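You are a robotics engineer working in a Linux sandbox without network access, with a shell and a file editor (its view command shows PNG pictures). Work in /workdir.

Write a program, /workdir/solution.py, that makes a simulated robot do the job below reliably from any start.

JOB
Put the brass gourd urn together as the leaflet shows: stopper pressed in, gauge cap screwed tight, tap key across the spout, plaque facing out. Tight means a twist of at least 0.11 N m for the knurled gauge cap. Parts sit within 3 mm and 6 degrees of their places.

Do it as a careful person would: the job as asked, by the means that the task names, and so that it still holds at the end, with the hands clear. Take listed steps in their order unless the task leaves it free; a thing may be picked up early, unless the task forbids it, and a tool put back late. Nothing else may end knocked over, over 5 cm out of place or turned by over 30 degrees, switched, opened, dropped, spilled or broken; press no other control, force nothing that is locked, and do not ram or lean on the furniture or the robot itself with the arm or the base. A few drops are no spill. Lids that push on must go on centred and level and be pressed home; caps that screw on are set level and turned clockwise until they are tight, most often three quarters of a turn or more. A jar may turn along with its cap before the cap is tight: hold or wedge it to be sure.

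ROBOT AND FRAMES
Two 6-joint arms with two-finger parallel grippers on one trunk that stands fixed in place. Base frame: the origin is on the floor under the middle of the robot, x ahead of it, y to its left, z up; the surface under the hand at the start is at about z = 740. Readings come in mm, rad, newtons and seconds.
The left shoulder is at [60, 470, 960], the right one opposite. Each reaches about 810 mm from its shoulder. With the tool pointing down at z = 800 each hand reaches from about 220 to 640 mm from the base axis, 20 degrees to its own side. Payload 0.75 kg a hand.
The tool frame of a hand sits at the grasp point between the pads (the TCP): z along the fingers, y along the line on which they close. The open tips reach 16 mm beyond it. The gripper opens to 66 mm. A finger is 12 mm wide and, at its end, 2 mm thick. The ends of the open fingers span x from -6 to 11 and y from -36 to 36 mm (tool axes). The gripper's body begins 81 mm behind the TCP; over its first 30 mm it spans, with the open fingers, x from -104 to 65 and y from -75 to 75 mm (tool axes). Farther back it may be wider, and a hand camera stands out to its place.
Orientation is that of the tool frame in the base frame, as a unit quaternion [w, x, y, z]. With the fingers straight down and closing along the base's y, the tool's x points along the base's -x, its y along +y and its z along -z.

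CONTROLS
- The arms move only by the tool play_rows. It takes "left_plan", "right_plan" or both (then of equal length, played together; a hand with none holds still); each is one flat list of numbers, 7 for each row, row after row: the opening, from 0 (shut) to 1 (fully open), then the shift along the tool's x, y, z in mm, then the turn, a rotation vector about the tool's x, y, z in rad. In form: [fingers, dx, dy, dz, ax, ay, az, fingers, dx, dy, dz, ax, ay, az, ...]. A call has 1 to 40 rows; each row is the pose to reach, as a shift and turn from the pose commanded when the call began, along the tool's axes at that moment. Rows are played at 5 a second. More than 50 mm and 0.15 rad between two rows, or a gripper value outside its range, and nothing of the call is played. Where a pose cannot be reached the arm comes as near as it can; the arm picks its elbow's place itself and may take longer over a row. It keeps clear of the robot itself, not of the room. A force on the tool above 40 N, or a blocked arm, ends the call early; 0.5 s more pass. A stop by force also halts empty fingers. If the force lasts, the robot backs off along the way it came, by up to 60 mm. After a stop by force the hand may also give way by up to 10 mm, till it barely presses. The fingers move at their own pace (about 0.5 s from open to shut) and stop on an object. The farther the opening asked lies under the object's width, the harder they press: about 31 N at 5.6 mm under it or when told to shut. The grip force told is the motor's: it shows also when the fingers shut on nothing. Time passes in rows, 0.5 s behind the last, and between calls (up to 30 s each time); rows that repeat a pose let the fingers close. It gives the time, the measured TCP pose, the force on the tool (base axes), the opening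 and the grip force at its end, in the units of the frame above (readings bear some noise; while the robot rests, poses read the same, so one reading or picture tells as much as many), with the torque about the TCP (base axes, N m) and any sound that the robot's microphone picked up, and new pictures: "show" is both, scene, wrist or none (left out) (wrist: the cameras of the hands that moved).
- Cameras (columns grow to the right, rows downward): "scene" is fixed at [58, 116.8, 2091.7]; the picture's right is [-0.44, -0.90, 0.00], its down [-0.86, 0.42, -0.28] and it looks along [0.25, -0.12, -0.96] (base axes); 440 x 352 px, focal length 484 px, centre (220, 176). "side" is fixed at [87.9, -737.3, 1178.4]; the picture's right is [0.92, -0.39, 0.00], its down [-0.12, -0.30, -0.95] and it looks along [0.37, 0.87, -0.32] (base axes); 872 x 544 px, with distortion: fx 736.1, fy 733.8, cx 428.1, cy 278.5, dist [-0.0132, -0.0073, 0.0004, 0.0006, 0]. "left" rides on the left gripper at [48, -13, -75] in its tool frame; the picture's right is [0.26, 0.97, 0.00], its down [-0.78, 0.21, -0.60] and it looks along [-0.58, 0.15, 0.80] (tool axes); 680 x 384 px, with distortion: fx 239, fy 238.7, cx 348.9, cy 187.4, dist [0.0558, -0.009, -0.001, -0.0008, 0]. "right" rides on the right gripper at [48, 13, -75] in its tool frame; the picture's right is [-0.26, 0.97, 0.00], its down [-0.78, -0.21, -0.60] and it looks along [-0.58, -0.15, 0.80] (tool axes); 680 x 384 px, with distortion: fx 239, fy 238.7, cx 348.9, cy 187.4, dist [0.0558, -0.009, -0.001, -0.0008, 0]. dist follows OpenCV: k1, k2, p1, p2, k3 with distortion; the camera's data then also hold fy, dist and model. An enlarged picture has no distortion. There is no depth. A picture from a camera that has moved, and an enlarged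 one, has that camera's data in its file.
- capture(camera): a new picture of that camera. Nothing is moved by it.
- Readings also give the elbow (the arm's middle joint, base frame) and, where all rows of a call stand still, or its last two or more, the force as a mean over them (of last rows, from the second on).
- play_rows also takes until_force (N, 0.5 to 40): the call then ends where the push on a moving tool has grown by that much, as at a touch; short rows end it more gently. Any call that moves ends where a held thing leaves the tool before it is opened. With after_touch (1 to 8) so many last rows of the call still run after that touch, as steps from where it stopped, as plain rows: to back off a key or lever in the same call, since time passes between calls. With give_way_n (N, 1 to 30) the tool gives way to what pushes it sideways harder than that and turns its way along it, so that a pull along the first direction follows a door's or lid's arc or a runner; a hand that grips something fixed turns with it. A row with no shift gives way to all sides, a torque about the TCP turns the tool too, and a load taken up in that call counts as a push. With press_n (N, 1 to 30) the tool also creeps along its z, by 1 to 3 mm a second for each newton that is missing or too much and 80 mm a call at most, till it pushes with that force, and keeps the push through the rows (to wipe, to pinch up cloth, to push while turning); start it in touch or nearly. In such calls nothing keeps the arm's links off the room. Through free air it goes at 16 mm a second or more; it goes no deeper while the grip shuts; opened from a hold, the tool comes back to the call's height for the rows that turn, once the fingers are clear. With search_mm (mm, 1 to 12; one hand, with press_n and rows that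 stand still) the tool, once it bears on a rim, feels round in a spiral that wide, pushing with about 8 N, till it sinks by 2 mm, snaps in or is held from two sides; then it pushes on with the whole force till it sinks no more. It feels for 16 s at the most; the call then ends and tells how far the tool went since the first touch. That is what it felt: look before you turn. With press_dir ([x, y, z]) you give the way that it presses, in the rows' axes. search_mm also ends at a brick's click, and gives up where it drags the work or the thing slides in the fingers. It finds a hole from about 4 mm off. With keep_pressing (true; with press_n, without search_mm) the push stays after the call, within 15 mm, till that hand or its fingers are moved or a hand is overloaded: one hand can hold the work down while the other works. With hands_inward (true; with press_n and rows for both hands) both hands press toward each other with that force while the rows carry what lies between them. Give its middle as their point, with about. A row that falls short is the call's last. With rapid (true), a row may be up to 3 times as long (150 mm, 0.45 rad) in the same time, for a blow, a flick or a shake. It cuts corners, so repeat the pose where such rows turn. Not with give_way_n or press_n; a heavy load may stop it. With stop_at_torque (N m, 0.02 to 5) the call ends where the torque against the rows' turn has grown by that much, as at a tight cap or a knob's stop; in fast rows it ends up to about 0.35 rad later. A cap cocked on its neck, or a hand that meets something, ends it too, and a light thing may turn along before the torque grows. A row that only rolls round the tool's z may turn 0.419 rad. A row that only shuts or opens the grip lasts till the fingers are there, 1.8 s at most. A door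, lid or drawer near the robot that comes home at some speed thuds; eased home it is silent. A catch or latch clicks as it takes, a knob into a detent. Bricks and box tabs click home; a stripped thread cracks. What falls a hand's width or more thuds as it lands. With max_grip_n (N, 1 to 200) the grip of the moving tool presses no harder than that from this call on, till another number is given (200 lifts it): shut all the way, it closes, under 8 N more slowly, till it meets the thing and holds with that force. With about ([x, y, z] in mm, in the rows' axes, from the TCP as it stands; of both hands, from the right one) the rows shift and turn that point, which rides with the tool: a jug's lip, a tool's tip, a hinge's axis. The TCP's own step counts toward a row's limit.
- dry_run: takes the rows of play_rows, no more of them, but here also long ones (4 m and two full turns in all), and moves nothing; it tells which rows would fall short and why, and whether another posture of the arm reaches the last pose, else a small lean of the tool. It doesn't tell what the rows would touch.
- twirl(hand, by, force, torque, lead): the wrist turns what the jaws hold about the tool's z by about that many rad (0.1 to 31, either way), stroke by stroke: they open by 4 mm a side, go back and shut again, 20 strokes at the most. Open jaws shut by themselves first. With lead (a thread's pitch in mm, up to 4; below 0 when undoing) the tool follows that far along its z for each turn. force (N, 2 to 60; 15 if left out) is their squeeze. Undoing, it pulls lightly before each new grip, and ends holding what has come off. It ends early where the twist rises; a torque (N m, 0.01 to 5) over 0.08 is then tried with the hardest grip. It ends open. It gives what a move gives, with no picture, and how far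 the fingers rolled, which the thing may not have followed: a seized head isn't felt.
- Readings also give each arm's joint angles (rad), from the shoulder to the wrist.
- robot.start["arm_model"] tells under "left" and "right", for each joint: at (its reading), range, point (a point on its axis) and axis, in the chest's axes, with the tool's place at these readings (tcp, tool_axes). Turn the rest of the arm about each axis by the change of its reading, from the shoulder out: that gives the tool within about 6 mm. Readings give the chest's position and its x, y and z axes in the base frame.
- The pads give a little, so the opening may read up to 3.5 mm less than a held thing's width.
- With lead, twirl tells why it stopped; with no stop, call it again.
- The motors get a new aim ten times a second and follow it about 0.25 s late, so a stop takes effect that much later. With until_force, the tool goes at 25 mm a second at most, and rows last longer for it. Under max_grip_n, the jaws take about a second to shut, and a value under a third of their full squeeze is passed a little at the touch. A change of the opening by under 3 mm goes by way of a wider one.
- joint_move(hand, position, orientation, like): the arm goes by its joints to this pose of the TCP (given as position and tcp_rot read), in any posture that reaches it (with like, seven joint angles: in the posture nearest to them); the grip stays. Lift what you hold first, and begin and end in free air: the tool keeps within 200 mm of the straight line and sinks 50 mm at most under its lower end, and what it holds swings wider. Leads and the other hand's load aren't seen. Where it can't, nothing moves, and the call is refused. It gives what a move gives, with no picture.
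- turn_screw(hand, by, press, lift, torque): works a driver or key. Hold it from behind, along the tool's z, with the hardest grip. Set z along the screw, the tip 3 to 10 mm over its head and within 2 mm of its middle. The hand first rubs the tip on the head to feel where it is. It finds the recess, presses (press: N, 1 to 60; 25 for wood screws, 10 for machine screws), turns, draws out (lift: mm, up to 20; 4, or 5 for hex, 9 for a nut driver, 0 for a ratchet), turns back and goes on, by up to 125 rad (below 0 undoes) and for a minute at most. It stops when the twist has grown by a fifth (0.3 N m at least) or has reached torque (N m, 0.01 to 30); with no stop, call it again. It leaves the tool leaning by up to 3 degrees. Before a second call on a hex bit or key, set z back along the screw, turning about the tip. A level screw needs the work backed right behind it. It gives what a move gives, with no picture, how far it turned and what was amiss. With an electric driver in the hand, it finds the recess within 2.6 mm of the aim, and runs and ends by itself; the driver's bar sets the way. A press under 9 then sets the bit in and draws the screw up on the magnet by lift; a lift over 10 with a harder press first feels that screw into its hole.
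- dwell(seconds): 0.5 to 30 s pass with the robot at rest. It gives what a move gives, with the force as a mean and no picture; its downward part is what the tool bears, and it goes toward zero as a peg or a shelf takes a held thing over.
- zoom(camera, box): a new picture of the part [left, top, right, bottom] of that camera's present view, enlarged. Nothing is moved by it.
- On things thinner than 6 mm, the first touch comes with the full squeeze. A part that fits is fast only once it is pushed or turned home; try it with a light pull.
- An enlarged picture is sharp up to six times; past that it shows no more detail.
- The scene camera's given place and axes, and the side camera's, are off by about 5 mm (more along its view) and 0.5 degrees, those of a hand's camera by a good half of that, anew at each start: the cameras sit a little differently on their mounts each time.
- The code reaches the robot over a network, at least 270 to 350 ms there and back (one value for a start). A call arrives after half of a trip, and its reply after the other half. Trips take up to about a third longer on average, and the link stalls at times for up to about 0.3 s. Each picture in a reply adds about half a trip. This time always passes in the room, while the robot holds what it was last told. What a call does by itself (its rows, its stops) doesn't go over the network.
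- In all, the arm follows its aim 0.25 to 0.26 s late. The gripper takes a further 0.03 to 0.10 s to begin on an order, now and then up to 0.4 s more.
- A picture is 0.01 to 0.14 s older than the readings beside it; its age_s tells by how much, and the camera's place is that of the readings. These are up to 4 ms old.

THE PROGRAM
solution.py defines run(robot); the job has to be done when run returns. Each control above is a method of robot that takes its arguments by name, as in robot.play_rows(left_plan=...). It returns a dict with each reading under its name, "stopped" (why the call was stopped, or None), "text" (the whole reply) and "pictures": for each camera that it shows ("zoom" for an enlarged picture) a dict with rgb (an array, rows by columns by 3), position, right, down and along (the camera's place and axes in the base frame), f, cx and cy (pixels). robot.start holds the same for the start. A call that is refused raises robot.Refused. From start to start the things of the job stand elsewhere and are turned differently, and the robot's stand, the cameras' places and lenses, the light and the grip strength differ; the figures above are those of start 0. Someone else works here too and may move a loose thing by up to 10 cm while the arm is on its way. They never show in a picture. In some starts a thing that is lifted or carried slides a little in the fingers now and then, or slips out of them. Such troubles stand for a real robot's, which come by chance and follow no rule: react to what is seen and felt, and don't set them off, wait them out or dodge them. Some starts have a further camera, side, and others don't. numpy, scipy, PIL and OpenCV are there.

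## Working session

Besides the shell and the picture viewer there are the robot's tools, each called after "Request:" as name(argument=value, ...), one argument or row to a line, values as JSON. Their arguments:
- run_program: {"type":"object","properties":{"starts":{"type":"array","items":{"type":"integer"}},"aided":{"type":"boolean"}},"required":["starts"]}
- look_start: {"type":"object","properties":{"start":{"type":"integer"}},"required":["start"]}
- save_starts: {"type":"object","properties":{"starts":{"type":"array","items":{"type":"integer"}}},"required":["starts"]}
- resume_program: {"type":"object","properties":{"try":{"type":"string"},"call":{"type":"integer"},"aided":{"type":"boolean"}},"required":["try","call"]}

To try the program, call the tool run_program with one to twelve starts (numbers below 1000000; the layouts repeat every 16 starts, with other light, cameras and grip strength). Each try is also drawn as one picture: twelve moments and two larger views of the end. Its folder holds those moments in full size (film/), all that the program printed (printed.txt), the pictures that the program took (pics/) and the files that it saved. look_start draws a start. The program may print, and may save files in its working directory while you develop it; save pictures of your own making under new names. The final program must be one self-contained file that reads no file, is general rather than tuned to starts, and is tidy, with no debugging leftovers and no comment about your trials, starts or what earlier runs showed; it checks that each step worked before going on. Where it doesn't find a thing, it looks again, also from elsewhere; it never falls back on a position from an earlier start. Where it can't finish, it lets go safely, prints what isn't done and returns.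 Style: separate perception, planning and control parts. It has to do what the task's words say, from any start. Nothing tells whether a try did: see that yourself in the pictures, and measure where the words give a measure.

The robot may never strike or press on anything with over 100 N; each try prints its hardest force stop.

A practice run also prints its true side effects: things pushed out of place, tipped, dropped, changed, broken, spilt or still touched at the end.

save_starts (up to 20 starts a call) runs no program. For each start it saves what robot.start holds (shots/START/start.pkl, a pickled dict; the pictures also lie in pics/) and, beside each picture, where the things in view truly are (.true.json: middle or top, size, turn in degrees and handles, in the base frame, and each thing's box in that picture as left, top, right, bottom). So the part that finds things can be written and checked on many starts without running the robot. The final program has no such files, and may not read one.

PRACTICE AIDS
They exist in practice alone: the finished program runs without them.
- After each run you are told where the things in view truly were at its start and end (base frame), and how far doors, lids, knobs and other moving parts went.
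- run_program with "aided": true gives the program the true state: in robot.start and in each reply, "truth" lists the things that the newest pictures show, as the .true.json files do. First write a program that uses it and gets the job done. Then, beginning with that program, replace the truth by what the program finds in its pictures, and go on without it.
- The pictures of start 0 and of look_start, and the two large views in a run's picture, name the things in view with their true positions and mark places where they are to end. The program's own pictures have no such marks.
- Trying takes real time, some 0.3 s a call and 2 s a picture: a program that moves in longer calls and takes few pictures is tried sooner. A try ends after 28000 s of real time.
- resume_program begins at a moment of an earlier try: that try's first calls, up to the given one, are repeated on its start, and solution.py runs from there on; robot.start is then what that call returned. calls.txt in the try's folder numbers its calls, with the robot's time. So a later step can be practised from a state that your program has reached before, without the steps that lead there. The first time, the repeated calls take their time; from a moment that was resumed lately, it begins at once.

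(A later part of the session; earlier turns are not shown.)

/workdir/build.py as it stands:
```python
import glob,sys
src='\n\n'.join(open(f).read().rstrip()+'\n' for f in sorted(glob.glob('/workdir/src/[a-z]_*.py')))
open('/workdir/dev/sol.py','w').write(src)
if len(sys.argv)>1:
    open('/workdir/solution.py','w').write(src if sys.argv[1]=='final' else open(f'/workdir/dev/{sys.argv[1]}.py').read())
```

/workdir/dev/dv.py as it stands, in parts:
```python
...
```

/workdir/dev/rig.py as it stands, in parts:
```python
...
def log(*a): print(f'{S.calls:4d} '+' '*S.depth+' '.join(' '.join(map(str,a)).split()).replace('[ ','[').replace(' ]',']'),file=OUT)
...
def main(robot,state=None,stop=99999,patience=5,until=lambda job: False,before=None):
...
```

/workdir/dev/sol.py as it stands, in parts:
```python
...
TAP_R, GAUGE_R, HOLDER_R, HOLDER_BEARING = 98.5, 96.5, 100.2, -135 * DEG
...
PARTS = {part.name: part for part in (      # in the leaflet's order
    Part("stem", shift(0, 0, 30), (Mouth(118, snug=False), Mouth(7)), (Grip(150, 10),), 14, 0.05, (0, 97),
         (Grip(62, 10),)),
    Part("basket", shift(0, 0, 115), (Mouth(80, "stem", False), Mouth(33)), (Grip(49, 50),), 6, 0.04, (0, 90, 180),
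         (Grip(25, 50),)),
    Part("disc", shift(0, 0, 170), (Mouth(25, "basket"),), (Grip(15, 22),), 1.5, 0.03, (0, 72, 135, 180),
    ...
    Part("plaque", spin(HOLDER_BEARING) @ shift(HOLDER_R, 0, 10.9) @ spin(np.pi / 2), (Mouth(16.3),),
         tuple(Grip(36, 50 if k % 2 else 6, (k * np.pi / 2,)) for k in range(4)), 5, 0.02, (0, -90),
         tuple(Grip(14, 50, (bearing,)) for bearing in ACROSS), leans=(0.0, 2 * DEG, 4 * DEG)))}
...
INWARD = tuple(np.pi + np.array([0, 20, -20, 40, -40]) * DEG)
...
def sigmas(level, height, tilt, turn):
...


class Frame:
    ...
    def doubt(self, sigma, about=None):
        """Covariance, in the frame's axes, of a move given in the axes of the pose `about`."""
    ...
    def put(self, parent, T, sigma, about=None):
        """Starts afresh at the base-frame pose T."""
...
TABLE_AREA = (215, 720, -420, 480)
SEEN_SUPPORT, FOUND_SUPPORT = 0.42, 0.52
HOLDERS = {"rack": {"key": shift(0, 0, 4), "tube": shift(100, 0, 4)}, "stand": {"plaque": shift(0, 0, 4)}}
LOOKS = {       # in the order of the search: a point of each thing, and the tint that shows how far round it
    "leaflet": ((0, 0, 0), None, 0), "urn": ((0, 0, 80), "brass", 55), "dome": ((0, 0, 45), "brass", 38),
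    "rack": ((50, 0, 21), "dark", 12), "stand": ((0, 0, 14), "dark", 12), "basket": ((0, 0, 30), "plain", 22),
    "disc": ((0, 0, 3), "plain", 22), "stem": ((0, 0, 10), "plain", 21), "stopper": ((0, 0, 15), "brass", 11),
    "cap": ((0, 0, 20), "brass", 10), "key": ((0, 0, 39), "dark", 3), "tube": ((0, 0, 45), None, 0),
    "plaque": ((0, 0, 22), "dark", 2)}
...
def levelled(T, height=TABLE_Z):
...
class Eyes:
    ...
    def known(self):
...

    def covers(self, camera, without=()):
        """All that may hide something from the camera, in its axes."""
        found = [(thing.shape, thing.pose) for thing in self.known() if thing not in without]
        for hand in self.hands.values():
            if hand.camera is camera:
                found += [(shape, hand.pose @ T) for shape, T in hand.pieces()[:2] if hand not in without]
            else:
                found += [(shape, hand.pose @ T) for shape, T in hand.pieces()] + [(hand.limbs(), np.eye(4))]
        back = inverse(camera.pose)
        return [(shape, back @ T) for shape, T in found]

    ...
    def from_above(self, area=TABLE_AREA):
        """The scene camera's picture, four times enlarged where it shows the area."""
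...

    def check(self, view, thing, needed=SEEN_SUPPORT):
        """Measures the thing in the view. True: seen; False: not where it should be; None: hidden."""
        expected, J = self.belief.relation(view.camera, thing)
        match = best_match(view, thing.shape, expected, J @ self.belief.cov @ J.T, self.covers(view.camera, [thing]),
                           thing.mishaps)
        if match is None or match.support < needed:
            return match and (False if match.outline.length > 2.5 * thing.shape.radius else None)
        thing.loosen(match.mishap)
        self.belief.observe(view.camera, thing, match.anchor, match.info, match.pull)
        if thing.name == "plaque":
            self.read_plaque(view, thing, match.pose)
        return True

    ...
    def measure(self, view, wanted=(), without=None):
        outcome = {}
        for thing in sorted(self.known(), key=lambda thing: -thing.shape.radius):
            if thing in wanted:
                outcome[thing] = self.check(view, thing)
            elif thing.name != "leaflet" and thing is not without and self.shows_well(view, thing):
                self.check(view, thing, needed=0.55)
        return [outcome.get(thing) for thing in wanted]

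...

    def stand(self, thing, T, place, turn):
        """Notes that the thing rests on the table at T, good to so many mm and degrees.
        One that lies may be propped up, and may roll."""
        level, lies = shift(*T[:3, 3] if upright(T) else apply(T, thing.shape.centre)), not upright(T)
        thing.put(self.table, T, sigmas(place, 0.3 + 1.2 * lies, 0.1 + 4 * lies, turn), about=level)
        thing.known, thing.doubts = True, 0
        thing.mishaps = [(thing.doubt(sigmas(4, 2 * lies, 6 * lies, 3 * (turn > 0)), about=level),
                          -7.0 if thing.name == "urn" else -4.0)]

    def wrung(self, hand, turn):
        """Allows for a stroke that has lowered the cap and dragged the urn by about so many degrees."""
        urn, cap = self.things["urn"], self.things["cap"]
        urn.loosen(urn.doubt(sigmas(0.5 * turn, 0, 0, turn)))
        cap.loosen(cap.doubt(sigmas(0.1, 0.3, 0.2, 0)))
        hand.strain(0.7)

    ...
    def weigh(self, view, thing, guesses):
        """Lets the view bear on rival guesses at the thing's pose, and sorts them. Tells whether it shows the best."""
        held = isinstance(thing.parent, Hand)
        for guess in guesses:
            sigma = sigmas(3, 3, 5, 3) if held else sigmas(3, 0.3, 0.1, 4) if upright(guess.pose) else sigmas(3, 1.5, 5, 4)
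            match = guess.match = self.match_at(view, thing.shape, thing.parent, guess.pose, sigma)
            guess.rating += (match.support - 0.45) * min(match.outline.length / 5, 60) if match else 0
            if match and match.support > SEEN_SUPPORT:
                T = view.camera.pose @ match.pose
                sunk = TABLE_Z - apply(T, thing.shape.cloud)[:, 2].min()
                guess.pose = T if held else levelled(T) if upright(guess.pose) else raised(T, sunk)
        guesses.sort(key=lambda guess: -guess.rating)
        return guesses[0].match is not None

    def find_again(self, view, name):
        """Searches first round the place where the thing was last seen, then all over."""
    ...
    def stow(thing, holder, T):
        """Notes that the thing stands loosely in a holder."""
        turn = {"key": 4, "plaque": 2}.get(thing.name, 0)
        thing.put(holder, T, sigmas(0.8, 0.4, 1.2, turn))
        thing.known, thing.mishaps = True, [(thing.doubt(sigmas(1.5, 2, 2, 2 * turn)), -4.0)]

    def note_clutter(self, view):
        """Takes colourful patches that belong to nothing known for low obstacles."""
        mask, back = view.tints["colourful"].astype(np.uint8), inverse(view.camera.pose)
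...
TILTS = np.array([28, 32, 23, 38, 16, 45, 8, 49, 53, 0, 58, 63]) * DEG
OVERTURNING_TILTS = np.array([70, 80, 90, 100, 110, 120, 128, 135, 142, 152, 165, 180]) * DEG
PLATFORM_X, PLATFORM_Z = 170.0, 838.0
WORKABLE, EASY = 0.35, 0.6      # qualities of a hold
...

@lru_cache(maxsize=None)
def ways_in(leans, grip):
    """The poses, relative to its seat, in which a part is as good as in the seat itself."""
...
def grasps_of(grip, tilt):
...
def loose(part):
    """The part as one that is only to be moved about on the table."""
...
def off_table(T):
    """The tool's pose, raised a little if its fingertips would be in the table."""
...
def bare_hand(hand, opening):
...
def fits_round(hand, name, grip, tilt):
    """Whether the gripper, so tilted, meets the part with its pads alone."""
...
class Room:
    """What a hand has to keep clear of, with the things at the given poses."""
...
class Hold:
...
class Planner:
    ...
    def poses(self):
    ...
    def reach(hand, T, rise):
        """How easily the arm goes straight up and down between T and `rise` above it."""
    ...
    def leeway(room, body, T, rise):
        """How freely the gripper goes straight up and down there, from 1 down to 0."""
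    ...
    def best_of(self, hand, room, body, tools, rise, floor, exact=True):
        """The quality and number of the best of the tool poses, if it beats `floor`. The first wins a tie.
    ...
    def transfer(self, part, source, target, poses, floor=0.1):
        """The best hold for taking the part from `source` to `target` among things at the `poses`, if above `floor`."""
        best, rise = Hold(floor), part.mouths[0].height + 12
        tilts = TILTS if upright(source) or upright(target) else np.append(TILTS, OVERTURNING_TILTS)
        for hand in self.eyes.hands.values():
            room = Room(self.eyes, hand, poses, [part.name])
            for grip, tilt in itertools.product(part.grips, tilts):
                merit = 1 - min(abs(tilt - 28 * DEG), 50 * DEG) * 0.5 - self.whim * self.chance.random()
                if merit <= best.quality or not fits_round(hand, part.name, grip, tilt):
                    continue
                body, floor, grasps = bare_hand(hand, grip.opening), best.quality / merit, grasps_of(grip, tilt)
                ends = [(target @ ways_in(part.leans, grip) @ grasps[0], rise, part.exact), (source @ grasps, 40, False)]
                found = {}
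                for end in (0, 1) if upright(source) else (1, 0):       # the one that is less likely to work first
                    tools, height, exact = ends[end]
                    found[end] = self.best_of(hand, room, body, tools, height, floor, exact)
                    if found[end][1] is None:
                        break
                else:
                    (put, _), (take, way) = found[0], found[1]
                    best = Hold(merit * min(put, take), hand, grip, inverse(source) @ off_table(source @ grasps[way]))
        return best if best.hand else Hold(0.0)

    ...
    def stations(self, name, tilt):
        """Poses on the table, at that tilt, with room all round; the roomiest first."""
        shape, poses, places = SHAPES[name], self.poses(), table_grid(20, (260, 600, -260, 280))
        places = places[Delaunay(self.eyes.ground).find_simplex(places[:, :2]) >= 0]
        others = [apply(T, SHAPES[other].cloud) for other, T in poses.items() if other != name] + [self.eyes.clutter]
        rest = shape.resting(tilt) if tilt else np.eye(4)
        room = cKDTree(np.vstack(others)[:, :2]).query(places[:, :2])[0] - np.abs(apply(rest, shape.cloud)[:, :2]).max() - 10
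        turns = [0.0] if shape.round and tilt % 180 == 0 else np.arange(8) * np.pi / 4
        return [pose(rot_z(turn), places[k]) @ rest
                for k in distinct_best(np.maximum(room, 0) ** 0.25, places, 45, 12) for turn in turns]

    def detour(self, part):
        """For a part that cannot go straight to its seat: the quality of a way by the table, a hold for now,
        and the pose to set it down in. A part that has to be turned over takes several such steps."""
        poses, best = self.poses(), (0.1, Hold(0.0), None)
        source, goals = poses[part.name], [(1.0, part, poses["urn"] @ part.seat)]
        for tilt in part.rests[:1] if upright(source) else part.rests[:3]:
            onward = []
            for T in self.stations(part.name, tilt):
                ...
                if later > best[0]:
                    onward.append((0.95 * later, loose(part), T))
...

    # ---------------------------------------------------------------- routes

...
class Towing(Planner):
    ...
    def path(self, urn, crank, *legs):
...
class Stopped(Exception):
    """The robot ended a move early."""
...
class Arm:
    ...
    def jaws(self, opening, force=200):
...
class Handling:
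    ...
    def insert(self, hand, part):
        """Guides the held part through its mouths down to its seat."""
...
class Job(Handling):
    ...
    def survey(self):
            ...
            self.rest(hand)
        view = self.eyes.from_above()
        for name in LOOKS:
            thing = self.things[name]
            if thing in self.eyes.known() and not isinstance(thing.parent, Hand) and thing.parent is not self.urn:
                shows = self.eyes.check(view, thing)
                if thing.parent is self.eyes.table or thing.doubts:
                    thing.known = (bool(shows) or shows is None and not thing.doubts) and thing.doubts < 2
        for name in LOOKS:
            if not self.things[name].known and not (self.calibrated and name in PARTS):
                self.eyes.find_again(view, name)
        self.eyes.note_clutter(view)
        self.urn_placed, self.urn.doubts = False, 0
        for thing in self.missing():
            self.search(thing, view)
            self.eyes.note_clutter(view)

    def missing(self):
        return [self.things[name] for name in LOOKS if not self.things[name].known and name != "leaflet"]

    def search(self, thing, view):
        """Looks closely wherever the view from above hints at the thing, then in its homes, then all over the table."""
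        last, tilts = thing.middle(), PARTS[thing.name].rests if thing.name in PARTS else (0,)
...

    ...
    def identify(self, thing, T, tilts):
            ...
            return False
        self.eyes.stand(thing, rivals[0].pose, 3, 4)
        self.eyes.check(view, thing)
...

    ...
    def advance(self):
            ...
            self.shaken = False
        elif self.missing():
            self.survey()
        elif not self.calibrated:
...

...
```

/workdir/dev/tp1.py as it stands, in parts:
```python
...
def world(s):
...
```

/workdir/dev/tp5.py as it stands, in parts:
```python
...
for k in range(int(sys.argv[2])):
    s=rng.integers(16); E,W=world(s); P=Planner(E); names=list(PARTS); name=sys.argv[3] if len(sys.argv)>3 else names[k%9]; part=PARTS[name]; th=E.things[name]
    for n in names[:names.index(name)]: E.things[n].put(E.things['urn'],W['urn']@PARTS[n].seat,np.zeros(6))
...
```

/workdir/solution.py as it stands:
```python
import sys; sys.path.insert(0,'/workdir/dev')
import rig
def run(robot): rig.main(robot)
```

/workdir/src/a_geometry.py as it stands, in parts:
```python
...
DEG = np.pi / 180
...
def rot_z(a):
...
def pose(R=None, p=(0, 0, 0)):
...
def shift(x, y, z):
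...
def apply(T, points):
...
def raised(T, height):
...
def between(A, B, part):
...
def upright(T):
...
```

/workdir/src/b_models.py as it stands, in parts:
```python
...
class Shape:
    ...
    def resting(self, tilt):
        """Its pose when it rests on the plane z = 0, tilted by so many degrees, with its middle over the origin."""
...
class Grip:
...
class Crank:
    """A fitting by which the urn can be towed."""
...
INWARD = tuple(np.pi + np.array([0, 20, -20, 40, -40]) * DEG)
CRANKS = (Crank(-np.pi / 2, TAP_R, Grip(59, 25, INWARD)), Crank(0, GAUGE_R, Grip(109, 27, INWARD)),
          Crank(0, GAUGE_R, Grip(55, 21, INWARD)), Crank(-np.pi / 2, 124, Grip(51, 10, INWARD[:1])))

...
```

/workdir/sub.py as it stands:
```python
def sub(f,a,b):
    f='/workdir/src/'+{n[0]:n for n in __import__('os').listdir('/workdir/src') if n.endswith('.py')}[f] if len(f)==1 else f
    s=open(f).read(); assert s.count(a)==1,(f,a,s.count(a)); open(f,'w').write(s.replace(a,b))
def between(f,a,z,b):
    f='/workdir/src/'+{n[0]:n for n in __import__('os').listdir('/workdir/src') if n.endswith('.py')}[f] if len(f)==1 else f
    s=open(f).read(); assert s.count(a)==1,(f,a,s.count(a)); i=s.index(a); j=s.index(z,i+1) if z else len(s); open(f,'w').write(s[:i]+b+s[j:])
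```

```bash
cd /workdir && grep -n -A3 'def upright' src/a_geometry.py; python - <<'E'
from sub import *
sub('b','''CRANKS = (Crank(-np.pi / 2, TAP_R, Grip(59, 25, INWARD)), Crank(0, GAUGE_R, Grip(109, 27, INWARD)),
          Crank(0, GAUGE_R, Grip(55, 21, INWARD)), Crank(-np.pi / 2, 124, Grip(51, 10, INWARD[:1])))''',
'''CRANKS = (Crank(-np.pi / 2, TAP_R, Grip(59, 25, INWARD)), Crank(0, GAUGE_R, Grip(109, 27, INWARD)),
          Crank(0, GAUGE_R, Grip(55, 21, INWARD)))''')
sub('f','SEEN_SUPPORT, FOUND_SUPPORT = 0.42, 0.52','ABSENT_SUPPORT, SEEN_SUPPORT, FOUND_SUPPORT = 0.33, 0.42, 0.52')
sub('f','''        """Measures the thing in the view. True: seen; False: not where it should be; None: hidden."""''',
'''        """Measures the thing in the view. True: seen; False: not where it should be; None: hidden or unclear."""''')
sub('f','''        if match is None or match.support < needed:
            return match and (False if match.outline.length > 2.5 * thing.shape.radius else None)
''','''        if match is None or match.support < needed:
            return False if match and match.support < denied and match.outline.length > 2.5 * thing.shape.radius else None
''')
sub('f','def check(self, view, thing, needed=SEEN_SUPPORT):','def check(self, view, thing, needed=SEEN_SUPPORT, denied=SEEN_SUPPORT):')
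sub('f','''                self.check(view, thing, needed=0.55)
''','''                shows = self.check(view, thing, needed=0.55, denied=ABSENT_SUPPORT)
                thing.doubts += shows is False and self.is_loose(thing)
''')
sub('f','''    def covers(self, camera, without=()):''','''    def is_loose(self, thing):
        """Whether the thing is neither the urn, nor in it, nor in a hand."""
        return self.things["urn"] not in (thing, thing.parent) and not isinstance(thing.parent, Hand)

    def covers(self, camera, without=()):''')
sub('f','''        thing.known, thing.mishaps = True, [(thing.doubt(sigmas(1.5, 2, 2, 2 * turn)), -4.0)]
''','''        thing.known, thing.mishaps = True, [(thing.doubt(sigmas(1.5, 2, 2, 2 * turn)), -4.0)]
        if thing.name == "plaque":      # its slot is open at the ends
            thing.mishaps.append((thing.doubt(np.array([12, 0.3, 1, 0.5 * DEG, 3 * DEG, DEG])), -6.0))
''')
between('f','    def stand(self, thing, T, place, turn):','    def wrung(','''    def stand(self, thing, T, place, turn, fallen=False):
        """Notes that the thing rests on the table at T, good to so many mm and degrees.
        One that has fallen there may be propped up, and may roll."""
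        level = shift(*apply(T, thing.shape.centre) if fallen else T[:3, 3])
        thing.put(self.table, T, sigmas(place, 0.3 + 1.2 * fallen, 0.1 + 3 * fallen, turn), about=level)
        thing.known, thing.doubts = True, 0
        thing.mishaps = [(thing.doubt(sigmas(4, 2 * fallen, 6 * fallen, 3 * (turn > 0)), about=level),
                          -7.0 if thing.name == "urn" else -4.0)]

''')
sub('f','''            sigma = sigmas(3, 3, 5, 3) if held else sigmas(3, 0.3, 0.1, 4) if upright(guess.pose) else sigmas(3, 1.5, 5, 4)
''','''            sigma = sigmas(3, 3, 5, 3) if held else sigmas(3, 1.5, 2.5 if upright(guess.pose) else 5, 4)
''')
sub('f','''                guess.pose = T if held else levelled(T) if upright(guess.pose) else raised(T, sunk)
''','''                guess.pose = T if held else raised(T, sunk)
''')
sub('j','self.eyes.stand(thing, rivals[0].pose, 3, 4)','self.eyes.stand(thing, rivals[0].pose, 3, 4, fallen=thing.name in PARTS)')
between('j','        view = self.eyes.from_above()\n','    def search(','''        view = self.eyes.from_above()
        for thing in self.eyes.known():
            if thing is self.urn or self.eyes.is_loose(thing):
                shows = self.eyes.check(view, thing)
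                if thing.parent is self.eyes.table or thing.doubts:
                    thing.known = (bool(shows) or shows is None and not thing.doubts) and thing.doubts < 2
        for name in LOOKS:
            if not self.things[name].known and not (self.calibrated and name in PARTS):
                self.eyes.find_again(view, name)
        self.eyes.note_clutter(view)
        self.urn_placed, self.urn.doubts = False, 0
        for thing in self.missing():
            self.search(thing, view)
            self.eyes.note_clutter(view)

    def missing(self):
        """The things that are needed and whose place is not known."""
        needed = {"urn", *PARTS, *(thing.parent.name for thing in self.things.values() if isinstance(thing.parent, Thing))}
        return [self.things[name] for name in LOOKS if name in needed and not self.things[name].known]

''')
sub('j','''        elif self.missing():
''','''        elif self.missing() or not holder and any(thing.doubts > 1 and self.eyes.is_loose(thing) for thing in self.eyes.known()):
''')
E
python build.py t_run
cat > dev/tp6.py <<'E'
import sys; sys.path.insert(0,'/workdir/dev')
from tp1 import *
s,name,tilt,x,y,head=int(sys.argv[1]),sys.argv[2],*map(float,sys.argv[3:7])
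E,W=world(s); P=Planner(E); names=list(PARTS); part=PARTS[name]; th=E.things[name]
for n in names[:names.index(name)]: E.things[n].put(E.things['urn'],W['urn']@PARTS[n].seat,np.zeros(6))
R=th.shape.resting(tilt); T=pose(rot_z(head*DEG-np.arctan2(R[1,2],R[0,2])),(x,y,740))@R; th.put(E.table,T,np.zeros(6)); poses=P.poses()
print('urn',W['urn'][:3,3])
for hand in E.hands.values():
    room=Room(E,hand,poses,[name])
    for grip in loose(part).grips:
        out=[]
        for t in np.sort(np.append(TILTS,OVERTURNING_TILTS)):
            best=None
            for G in grasps_of(grip,t):
                X=T@G
                if abs(X[2,1])<.3 and X[2,2]<-.4:
                    r=P.reach(hand,off_table(X),40); l=P.leeway(room,bare_hand(hand,grip.opening),off_table(X),40)
                    best=max(best or (-9,),(min(r**.5,l),r,l))
            if best: out.append(f'{t/DEG:.0f}:{"" if fits_round(hand,name,grip,t) else "X"}{best[1]:.1f}/{best[2]:.1f}')
        if out: print(hand.name,grip.height,grip.width,*out)
E
python dev/tp6.py 13 plaque -90 561 -168 115; python dev/tp6.py 1 cap 90 541 -144 8;  python dev/tp6.py 4 disc 180 548 -98 42; python dev/tp4.py 1
```

```text
114:def upright(T):
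115-    return lean(T) < 15 * DEG
116-
117-
urn [456.8   8.  740. ]
left 31 50 28:0.0/-8.9 32:0.0/-7.0 38:0.0/-5.0 45:0.0/-4.8 49:0.0/-5.0 53:0.0/-5.1 58:0.0/-5.1 63:0.0/-5.2 70:0.0/-4.9 80:0.0/-1.5 90:0.0/1.0 100:0.0/1.0 110:0.0/1.0 120:0.0/1.0 128:0.0/1.0 135:0.0/1.0 142:0.0/1.0 152:0.0/-2.1
left 14 50 28:0.0/-8.9 32:0.0/-7.0 38:0.0/-4.3 45:0.0/-4.1 49:0.0/-4.2 53:0.0/-4.4 58:0.0/-5.0 63:0.0/-5.2 70:0.0/-3.6 80:0.0/1.0 90:0.0/1.0 100:0.0/1.0 110:0.0/1.0 120:0.0/1.0 128:0.0/1.0 135:0.0/1.0 142:0.0/1.0 152:0.0/-2.1
right 31 50 28:0.0/-8.9 32:0.0/-7.0 38:0.0/-5.0 45:0.0/-4.8 49:0.0/-5.0 53:0.0/-5.1 58:0.0/-5.1 63:0.0/-5.2 70:0.0/-4.9 80:0.0/-1.5 90:0.7/1.0 100:0.8/1.0 110:0.8/1.0 120:0.6/1.0 128:0.2/1.0 135:0.0/1.0 142:0.0/1.0 152:0.0/-2.1
right 14 50 28:0.0/-8.9 32:0.0/-7.0 38:0.0/-4.3 45:0.0/-4.1 49:0.0/-4.2 53:0.0/-4.4 58:0.0/-5.0 63:0.0/-5.2 70:0.0/-3.6 80:0.0/1.0 90:0.8/1.0 100:0.8/1.0 110:0.8/1.0 120:0.5/1.0 128:0.1/1.0 135:0.0/1.0 142:0.0/1.0 152:0.0/-2.1
urn [512.5  39.5 740. ]
left 20 27 28:0.0/-8.1 32:0.0/-6.2 38:0.0/-3.3 45:0.0/-0.0 49:0.0/1.0 53:0.0/1.0 58:0.0/1.0 63:0.0/1.0 70:0.0/1.0 80:0.0/1.0 90:0.0/1.0 100:0.0/0.9 110:0.0/1.0 120:0.0/1.0 128:0.0/1.0 135:0.0/1.0 142:0.0/1.0 152:0.0/-1.4
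right 20 27 28:0.0/-8.1 32:0.0/-6.2 38:0.0/-3.3 45:0.0/-0.0 49:0.0/1.0 53:0.0/1.0 58:0.0/1.0 63:0.0/1.0 70:0.0/1.0 80:0.0/1.0 90:1.0/1.0 100:1.0/0.9 110:1.0/1.0 120:1.0/1.0 128:0.6/1.0 135:0.6/1.0 142:0.9/1.0 152:0.1/-1.4
urn [464.5  25.5 740. ]
left 13.5 22 120:X0.0/-8.0 128:X0.0/-4.0 135:X0.0/-1.0 142:X0.0/-1.2 152:X0.0/-0.7 165:X0.0/-1.0 180:X0.0/0.4
left 1.5 50 120:0.0/-6.8 128:0.0/-2.9 135:0.0/-1.6 142:0.0/-1.5 152:0.0/-1.2 165:0.0/0.5 180:0.0/1.0
right 13.5 22 120:X0.0/-8.0 128:X1.0/-4.0 135:X0.1/-1.0 142:X0.0/-1.2 152:X0.0/-0.7 165:X0.0/-1.0 180:X0.0/0.4
right 1.5 50 120:0.0/-6.8 128:1.0/-2.9 135:0.0/-1.6 142:0.0/-1.5 152:0.0/-1.2 165:0.0/0.5 180:0.0/1.0
L1 l.93/t32 l1.00/t28 l1.00/t28 r.82/t49 l.97/t32 [TOW r.95/t42 z59 -15 n5 [-13.5 -38.2] 12s] [TOW r.91/t56 z59 -30 n5 [-36.8 -24.8] 5s] r.87/t23 r1.00/t28 r.97/t32 -50 l1.00/t28 22s
```

```bash
cd /workdir && python - <<'E'
from sub import *
between('g','    def detour(self, part):','    # ---------------------------------------------------------------- routes','''    def handiness(self, part, T, tilts, exact=False):
        """How well the part can be taken or left at T: one quality for each grip, hand and tilt."""
        table, rise = [], part.mouths[0].height + 12
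        rooms = {hand: Room(self.eyes, hand, self.poses(), [part.name]) for hand in self.eyes.hands.values()}
        for grip, (hand, room), tilt in itertools.product(part.grips, rooms.items(), tilts):
            tools = T @ ways_in(part.leans, grip) @ grasps_of(grip, tilt)[0]
            worth, way = self.best_of(hand, room, bare_hand(hand, grip.opening), tools, rise, 0.15, exact)
            table.append(merit_of(tilt) * worth * (way is not None and fits_round(hand, part.name, grip, tilt)))
        return np.array(table)

    def detour(self, part):
        """For a part that cannot go straight to its seat: the quality of a way by the table, a hold for now,
        and the pose to set it down in. A part that has to be turned over takes several such steps."""
        poses, moved = self.poses(), loose(part)
        source = poses[part.name]
        rests, tilts = (part.rests[:1], TILTS) if upright(source) else (part.rests[:3], ALL_TILTS)
        stations = [T for rest in rests for T in self.stations(part.name, rest)]
        if not stations:
            return 0.0, Hold(0.0), None
        tables = np.array([self.handiness(moved, T, tilts) for T in stations])
        seat = self.handiness(part, poses["urn"] @ part.seat, tilts, exact=True)
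        links = np.array([np.minimum(table, tables).max(1) for table in tables])
        onward = np.minimum(tables[:, :len(seat)], seat).max(1)
        for _ in range(3):
            onward = np.maximum(onward, 0.8 * np.minimum(links, onward).max(1))
        first = np.minimum(tables, self.handiness(moved, source, tilts)).max(1)
        worth = np.minimum(first, onward) * (1 - self.whim * self.chance.random(len(first)))
        best = np.argmax(worth + 0.1 * onward * (worth > 0) - 0.02 * np.arange(len(worth)) / len(worth))
        hold = self.transfer(moved, source, stations[best], poses)
        return min(onward[best], hold.quality), hold, stations[best]

''')
sub('g','''OVERTURNING_TILTS = np.array([70, 80, 90, 100, 110, 120, 128, 135, 142, 152, 165, 180]) * DEG
''','''ALL_TILTS = np.append(TILTS, np.array([70, 80, 90, 100, 110, 120, 128, 135, 142, 152, 165, 180]) * DEG)
''')
sub('g','else np.append(TILTS, OVERTURNING_TILTS)','else ALL_TILTS')
sub('g','merit = 1 - min(abs(tilt - 28 * DEG), 50 * DEG) * 0.5 - self.whim','merit = merit_of(tilt) - self.whim')
sub('g','''@lru_cache(maxsize=None)
def ways_in(''','''def merit_of(tilt):
    """At a slight tilt the hand's camera sees a held part best."""
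    return 1 - min(abs(tilt - 28 * DEG), 50 * DEG) * 0.5


@lru_cache(maxsize=None)
def ways_in(''')
sub('g','places, 45, 12) for turn in turns]','places, 55, 12 if len(turns) == 1 else 6) for turn in turns]')
E
sed -i 's/s=rng.integers(16);/s=rng.choice([2,3,5,7,10,12,13,15]);/' dev/tp5.py
python build.py t_run; (timeout 500 python -u dev/tp5.py 1 18 > /tmp/a.txt &  (timeout 100 python -u dev/tp4.py 12 14; timeout 400 python -u dev/tp5.py 2 8 plaque) > /tmp/b.txt; wait); cat /tmp/a.txt; cat /tmp/b.txt | cut -c1-220
```

```text
L7 stem 97 at [329. 224.] head -69: l.74/t58@62>l0(0.74) fit l.78/t49@136 2s
L10 basket 90 at [392. 144.] head 126: fit l.50/t63@43 0s
L5 disc 135 at [326. -48.] head 92: l.56/t120@2>l72(0.56) fit l.89/t38@13.5 22s
L5 dome 100 at [492. 138.] head -44: l.56/t110@96>l75(0.56) fit r.89/t38@96 6s
L3 stopper 111 at [301.  71.] head 94: l.56/t100@28>l55(0.56) fit r1.00/t28@28.0 9s
L10 key 180 at [368. 170.] head 148: l.45/t135@14>l92(0.45) fit l.78/t53@39.5 10s
L13 tube 90 at [559.  92.] head -31: l.18/t120@79>l90(0.18) l.74/t58@79>l0(0.73) fit r.73/t49@79 10s
L13 cap 180 at [ 553. -154.] head -13: r.56/t142@20>l90(0.45) r.56/t100@20>l90(0.56) fit r.82/t49@20 13s
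L7 plaque 90 at [573. 188.] head -107: fit NONE 12s
L5 stem 97 at [ 564. -109.] head -161: fit r.34/t63@136 3s
L7 basket 90 at [554. 232.] head 166: l.44/t58@25>l0(0.44) fit l.85/t45@49 16s
L3 disc 180 at [584. -39.] head 103: fit NONE 19s
L3 dome 100 at [581.  80.] head -118: fit NONE 7s
L10 stopper 111 at [352. 166.] head -142: l.63/t70@28>l55(0.63) fit r1.00/t28@28.0 8s
L3 key 92 at [336. -62.] head -119: r.24/t70@40>l92(0.24) fit r.78/t53@39.5 12s
L2 tube 90 at [ 515. -161.] head 37: r.56/t110@79>l90(0.56) fit r.82/t49@79 5s
L10 cap 90 at [495. 155.] head -102: l.56/t128@20>l90(0.56) fit r.74/t58@20 8s
L5 plaque 90 at [539.  99.] head 13: fit NONE 9s
L12 l1.00/t28 l1.00/t28 l1.00/t28 NONE(relay 0.67) l.90/t38 l1.00/t28 r.91/t38 r.91/t38 -80 l.79/t49 7s
L14 l1.00/t28 l1.00/t28 l1.00/t28 r.92/t32 r.96/t32 [TOW l.99/t28 z109 0 n3 [  0.7 -40. ] 4s] l.68/t58 l.91/t38 l.95/t32 -120 NONE(relay 0.94) 15s
L13 plaque 90 at [ 557. -204.] head 30: fit NONE 9s
L5 plaque -90 at [427.  85.] head 150: l.61/t70@14>l90(0.50) l.74/t58@31>l0(0.62) fit l.62/t28@31 18s
L15 plaque 90 at [594. -15.] head 38: fit NONE 10s
L10 plaque -90 at [511. 175.] head 85: l.82/t49@14>l0(0.66) fit l.66/t28@31 11s
L10 plaque -90 at [456.  47.] head -107: l.56/t120@31>l90(0.53) fit l.36/t53@31 10s
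L7 plaque -90 at [449.  96.] head 63: fit l.35/t53@31 0s
L12 plaque 90 at [ 354. -200.] head 120: r.78/t53@31>l0(0.39) r.98/t28@31>l0(0.49) fit l.49/t53@36 15s
L10 plaque 90 at [ 338. -159.] head -11: fit NONE 11s
```

```bash
cd /workdir && python - <<'E'
from sub import *
sub('b','0.02, (0, -90),','0.02, (0, -90, 90),')
E
cat > dev/t_inj.py <<'E'
import sys; sys.path.insert(0,'/workdir/dev')
import rig, os
from sol import *
def inject(drops,rng):
    _insert=Job.insert
    def insert(self,hand,part):
        if part.name in drops:
            drops.remove(part.name); arm=self.arms[hand]
            def drive(aims,**k):
                del arm.drive
                n=int(rng.integers(3,max(5,int(.6*len(aims))))); arm.drive(aims[:n],touching=True)
                rig.log('INJECT drop',part.name,'row',n,'of',len(aims),hand.held.pose[:3,3])
                arm.jaws(min(hand.opening+14,66)); arm.jaws(0); raise Stopped('left the tool')
            arm.drive=drive
        return _insert(self,hand,part)
    Job.insert=insert
def run(robot):
    s=int(os.getcwd().split('start')[-1]); rng=np.random.default_rng(s)
    names=list(PARTS); inject([names[(k*3+s)%9] for k in range(3)],rng); rig.main(robot,patience=12)
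E
python build.py t_inj
```

```text
(no output)
```

Request:
run_program(
  starts=[34,35,39,42,45,47,53,56],
  aided=true,
)

```text
start 34: the simulator could not run this start; take another

start 35: the simulator could not run this start; take another

start 39: the program ran to its end; ended at 279 s after 248 calls; force stops 0; side effects: none; picture: runs/043_start39/film.png
truly, at the start (base frame, mm): brass gourd urn middle [526.0, -9.0, 814.0], turned -96.0 degrees; riser stem middle [573.0, 168.0, 822.0], turned -2.0 degrees; herb basket middle [462.0, 191.0, 767.0], turned -115.0 degrees; spreader disc middle [324.0, -17.0, 748.0], turned 169.0 degrees; brass dome middle [603.0, -210.0, 792.0], turned 119.0 degrees; tap key middle [334.0, -125.0, 767.0], turned -90.0 degrees; sight tube middle [334.0, -225.0, 789.0], turned 90.0 degrees; red tea plaque middle [334.0, 60.0, 766.0], turned -90.0 degrees; brass stopper middle [424.0, -182.0, 759.0], turned 65.0 degrees; knurled gauge cap middle [405.0, -242.0, 758.0], turned -121.0 degrees; yellow packet middle [374.0, 305.0, 749.0], turned -86.0 degrees; green packet middle [459.0, 305.0, 749.0], turned -90.0 degrees; blue packet middle [544.0, 305.0, 749.0], turned -94.0 degrees; red gift box right front ear middle [389.0, 404.0, 741.0], turned to -0.0 degrees (shut 90.0, open 0.0); red gift box right side middle [484.0, 404.0, 741.0], turned to 0.0 degrees (shut 90.0, open 0.0); orange tin middle [629.0, 310.0, 749.0], turned -90.0 degrees
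truly, at the end (base frame, mm): brass gourd urn middle [526.0, -9.0, 814.0], turned -96.0 degrees; riser stem middle [628.0, 230.0, 754.0], turned -96.0 degrees; herb basket middle [462.0, 191.0, 767.0], turned -115.0 degrees; spreader disc middle [324.0, -17.0, 748.0], turned 169.0 degrees; brass dome middle [603.0, -210.0, 792.0], turned 119.0 degrees; tap key middle [334.0, -125.0, 767.0], turned -90.0 degrees; sight tube middle [334.0, -225.0, 789.0], turned 90.0 degrees; red tea plaque middle [334.0, 60.0, 766.0], turned -90.0 degrees; brass stopper middle [424.0, -182.0, 759.0], turned 65.0 degrees; knurled gauge cap middle [405.0, -242.0, 758.0], turned -121.0 degrees; red gift box right front ear middle [389.0, 404.0, 741.0], turned to -0.0 degrees (shut 90.0, open 0.0); red gift box inner wall middle [335.0, 530.0, 741.0], turned to -0.0 degrees (shut 90.0, open 0.0); red gift box wall top middle [363.0, 530.0, 741.0], turned to -0.0 degrees (shut 90.0, open 0.0); yellow packet middle [374.0, 305.0, 749.0], turned -86.0 degrees; red gift box front wall middle [391.0, 530.0, 741.0], turned to -0.0 degrees (shut 90.0, open 0.0); green packet middle [459.0, 305.0, 749.0], turned -90.0 degrees
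truly, parts that move: red gift box right front ear turns from 90 (shut) to 0 (open) degrees: -0 at the start, -0 to -0 on the way, -0 at the end; red gift box right side turns from 90 (shut) to 0 (open) degrees: 0 at the start, 0 to 0 on the way, 0 at the end; red gift box inner wall turns from 90 (shut) to 0 (open) degrees: -0 at the start, -0 to -0 on the way, -0 at the end; red gift box wall top turns from 90 (shut) to 0 (open) degrees: -0 at the start, -0 to -0 on the way, -0 at the end; red gift box front wall turns from 90 (shut) to 0 (open) degrees: -0 at the start, -0 to -0 on the way, -0 at the end; red gift box right back ear turns from 90 (shut) to 0 (open) degrees: 0 at the start, 0 to 0 on the way, 0 at the end; red gift box right lid wing turns from 90 (shut) to 0 (open) degrees: 0 at the start, 0 to 0 on the way, 0 at the end
Setback: left the tool
Setback: no hand can fit the stem
Setback: no hand can fit the stem
Setback: no hand can fit the stem
Setback: no hand can fit the stem
Setback: no hand can fit the stem
Setback: no hand can fit the stem
Setback: no hand can fit the stem
Setback: no hand can fit the stem
Setback: no hand can fit the stem
Setback: no hand can fit the stem
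Setback: no hand can fit the stem

start 42: the simulator could not run this start; take another

start 45: the simulator could not run this start; take another

start 47: the simulator could not run this start; take another

start 53: the simulator could not run this start; take another

start 56: the simulator could not run this start; take another
```

```bash
cd /workdir; free -m; df -h /workdir /tmp | cat; ls -d runs/043*; for d in runs/043*; do echo $d $(ls $d | wc -l) $(tail -n 2 $d/log.txt 2>/dev/null | cut -c1-160); done; du -sh runs; cat /sys/fs/cgroup/memory.max /sys/fs/cgroup/memory.events 2>/dev/null
```

```text
               total        used        free      shared  buff/cache   available
Mem:            3984         377        2917          13         931        3607
Swap:              0           0           0
Filesystem      Size  Used Avail Use% Mounted on
/dev/vda        252G   11G   71G  14% /
/dev/vda        252G   11G   71G  14% /
runs/043_start34
runs/043_start35
runs/043_start39
runs/043_start42
runs/043_start45
runs/043_start47
runs/043_start53
runs/043_start56
runs/043_start34 454 540 sink 24:-2.5 17:-0.9 10:-2.4 5:-2.0 -1:-0.2 541 look urn.73 tube.84 dH0.3 seat[0.2 0.1 9.7][0 0] in[1 0 0] t32/-0 e[-0.7 -0.9 0.6]
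runs/043_start35 456 549 pick stopper right q0.88 tilt16 turn0 552 look stopper.78 dH0.8
runs/043_start39 247 248 dev stop 248 end sim 270.5 real 363 setbacks 12 left ['stem', 'basket', 'disc', 'dome', 'stopper', 'key', 'tube', 'cap', 'plaque']
runs/043_start42 310 474 leave 474 free_hands
runs/043_start45 321 434 identify stem 436 weigh 1 s0.48 l103 h-162 | 1 s0.47 l97 h177 | -1 s0.43 l102 h147 | -1 s0.42 l103 h161 [318.1 346.8 762.1] true ([157.0, 380.0, 14.0], 97)
runs/043_start47 412 524 OTHER urn.62 rack.92 tube.82 key.88 cap.93 dH0.4 527 look rack.98 key.93 dH0.2
runs/043_start53 442 531 lowered 0.8 531 release right
runs/043_start56 422 535 lowered 0.1 535 release right
9.2G	runs
```

```bash
cd /workdir && cat > lo.sh <<'E'
#!/bin/bash
# very short outline
f=/workdir/runs/$(printf %03d $((10#${1%_*})))_start${1#*_}/log.txt
grep -v -E "^ *[0-9]+ +(look|sink|OTHER|lowered|release|insert|fetch|calibrate|wring|settle|read_plaque|press|above|free_hands|survey|EXTRA|find urn True|screw_cap|tow (left|right)|STOPPED)" $f | python3 -c "
import sys,re
out=[];last=None
for l in sys.stdin:
    l=re.sub(r' +',' ',l).strip(); l=re.sub(r' seat\[.*','',l) if 'DONE' in l else l
    l=re.sub(r' \|.*?(\[)',r' \1',l,1) if 'weigh' in l else l
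    l=l.replace(' turn0','').replace('pick ','').replace('Setback','').replace('.0,',',').replace('.0]',']').replace('array','').replace('left','L').replace('right','R').replace('tilt','t').replace(' is not where it should be',' ?')
    k=l.split()[1] if len(l.split())>1 else ''
    if k=='weigh' and last=='weigh': out.pop()
    last=k; out.append(l[:110])
print('|'.join(out))"
E
chmod +x lo.sh; for s in 34 35 39 42; do ./lo.sh 43_$s; echo; done
```

```text
29 stem L q0.97 t32|92 DONE stem|92 basket L q1.00 t28|108 INJECT drop basket row 3 of 24 [486.7 199.8 795.]|110 !! Stopped('L the tool')|128 search basket|128 identify basket|134 weigh 44 s0.71 l90 h126 [451.5 249.6 764.8] true ([444, 251, 765], 90)|134 basket L q0.51 t53|150 regain L|152 weigh 39 s0.81 l91 h123 [452.4 245.7 810.7] true ([446, 251, 809], 90)|203 DONE basket|203 disc L q0.78 t23|239 inspect disc|252 DONE disc|252 dome R q0.71 t49|324 DONE dome|324 stopper R q0.82 t45|341 INJECT drop stopper row 3 of 27 [294.1 -13.1 796.4]|343 !! Stopped('L the tool')|361 search stopper|361 identify stopper|371 weigh 50 s0.82 l111 h-68 [312. -52.5 754.3] true ([306, -50, 754], 111)|371 detour 0.43 (([464.2, -179.9]), 'lean55')|371 stopper R q0.43 t100|384 regain R|386 weigh 31 s0.65 l111 h-68 [310.4 -50.1 788.2] true ([305, -51, 786], 111)|388 set_aside R|424 search stopper|424 identify stopper|434 weigh 68 s0.86 l55 h23 [481.8 -176.5 759.6] true ([476, -172, 760], 55)|434 stopper R q0.81 t45|446 regain R|448 weigh 18 s0.00 l56 h22 [480.1 -178. 789.8] true ([475, -174, 790], 57)|472 DONE stopper|472 key R q0.87 t28|508 DONE key|508 tube R q0.93 t32

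40 search dome|40 identify dome|46 weigh 32 s0.88 l2 h35 [546.4 -283.2 793.3] true ([544, -257, 792], 0)|59 search dome|59 identify dome|65 weigh 63 s0.89 l2 h37 [547.6 -282.3 793.1] true ([544, -257, 792], 0)|65 search stem|65 identify stem|73 weigh 3 s0.33 l1 h132 [580.2 -144.7 822.7] true ([584, -139, 822], 0)|73 inspect stem|82 !! ('the urn ?')|97 search basket|97 identify basket|103 weigh 46 s0.72 l0 h-170 [457.8 100.6 767.6] true ([462, 102, 767], 0)|103 inspect stem|137 search stem|137 identify stem|147 weigh 38 s0.65 l1 h0 [585.5 -141.1 822.7] true ([584, -139, 822], 0)|147 stem R q0.91 t28|222 DONE stem|222 basket L q0.81 t28|281 DONE basket|281 disc R q0.94 t23|303 INJECT drop disc row 4 of 23 [371.3 95.7 821.9]|305 !! Stopped('L the tool')|321 search disc|321 identify disc|325 weigh 0 s0.52 l147 h177 [442.1 249.8 752.4] true ([366, 86, 761], 34)|325 identify disc|329 weigh -0 s0.32 l134 h176 [508.3 252.1 753.] true ([366, 86, 761], 34)|329 identify disc|335 weigh -13 s0.17 l151 h176 [449.6 252.1 752.1] true ([366, 86, 761], 34)|335 identify disc|345 weigh 41 s0.76 l145 h-101 [364.5 80.5 752.5] true ([366, 86, 761], 34)|345 detour 0.31 (([340., 146.]), 'lean135')|345 disc L q0.31 t180|356 regain L|358 weigh 15 s0.58 l146 h-101 [365.7 81.8 767.1] true ([366, 87, 780], 34)|360 set_aside L|398 search disc|398 identify disc|408 weigh 33 s0.62 l0 h54 [338.5 147.4 748.5] true ([340, 145, 748], 0)|408 disc R q0.89 t28|451 !! ('the basket ?')|494 DONE disc|494 dome R q0.92 t16|549 DONE dome|549 stopper R q0.88 t16

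31 stem L q0.74 t53|48 INJECT drop stem row 18 of 32 [536.1 96.8 880.3]|50 !! Stopped('L the tool')|70 search stem|70 identify stem|76 weigh 31 s0.69 l96 h-8 [632.8 236. 754.1] true ([628, 230, 754], 97)|76 detour 0.00 (([580., 180.]), 'lean0')|76 !! ('no hand can fit the stem')|95 detour 0.00 (([580., 180.]), 'lean0')|95 !! ('no hand can fit the stem')|112 detour 0.00 (([580., 180.]), 'lean0')|112 !! ('no hand can fit the stem')|129 detour 0.00 (([580., 180.]), 'lean0')|129 !! ('no hand can fit the stem')|146 detour 0.00 (([580., 180.]), 'lean0')|146 !! ('no hand can fit the stem')|163 detour 0.00 (([580., 180.]), 'lean0')|163 !! ('no hand can fit the stem')|180 detour 0.00 (([580., 180.]), 'lean0')|180 !! ('no hand can fit the stem')|197 detour 0.00 (([580., 180.]), 'lean0')|197 !! ('no hand can fit the stem')|214 !! ('no hand can fit the stem')|231 !! ('no hand can fit the stem')|248 !! ('no hand can fit the stem')|248 dev stop|248 end sim 270.5 real 363 setbacks 12 L ['stem', 'basket', 'disc', 'dome', 'stopper', 'key', 'tube', 'cap', '

28 stem L q0.81 t49|46 INJECT drop stem row 4 of 33 [495.7 82.9 786.3]|48 !! Stopped('L the tool')|65 search stem|65 identify stem|75 weigh 24 s0.57 l97 h147 [401.9 143.8 753.7] true ([393, 144, 754], 97)|75 stem L q0.37 t58|84 regain L|86 weigh 43 s0.81 l97 h148 [401.8 145.8 813.] true ([393, 146, 813], 97)|145 DONE stem|145 basket R q0.87 t32|203 DONE basket|203 disc R q0.90 t32|246 DONE disc|246 dome R q0.97 t28|262 INJECT drop dome row 9 of 21 [461. -222.6 890.8]|264 !! Stopped('L the tool')|281 search dome|281 inspect dome|412 identify dome|418 weigh -40 s0.12 l125 h119 [317.2 293. 782.4] true ([200, -240, 42], 123)|448 identify dome|456 weigh -30 s0.20 l125 h-39 [304.6 280.8 782.4] true ([200, -240, 42], 123)|474 !! GiveUp('the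 dome is nowhere to be seen')|474 leave
<string>:6: DeprecationWarning: 'count' is passed as positional argument
<string>:6: DeprecationWarning: 'count' is passed as positional argument
<string>:6: DeprecationWarning: 'count' is passed as positional argument
<string>:6: DeprecationWarning: 'count' is passed as positional argument
```

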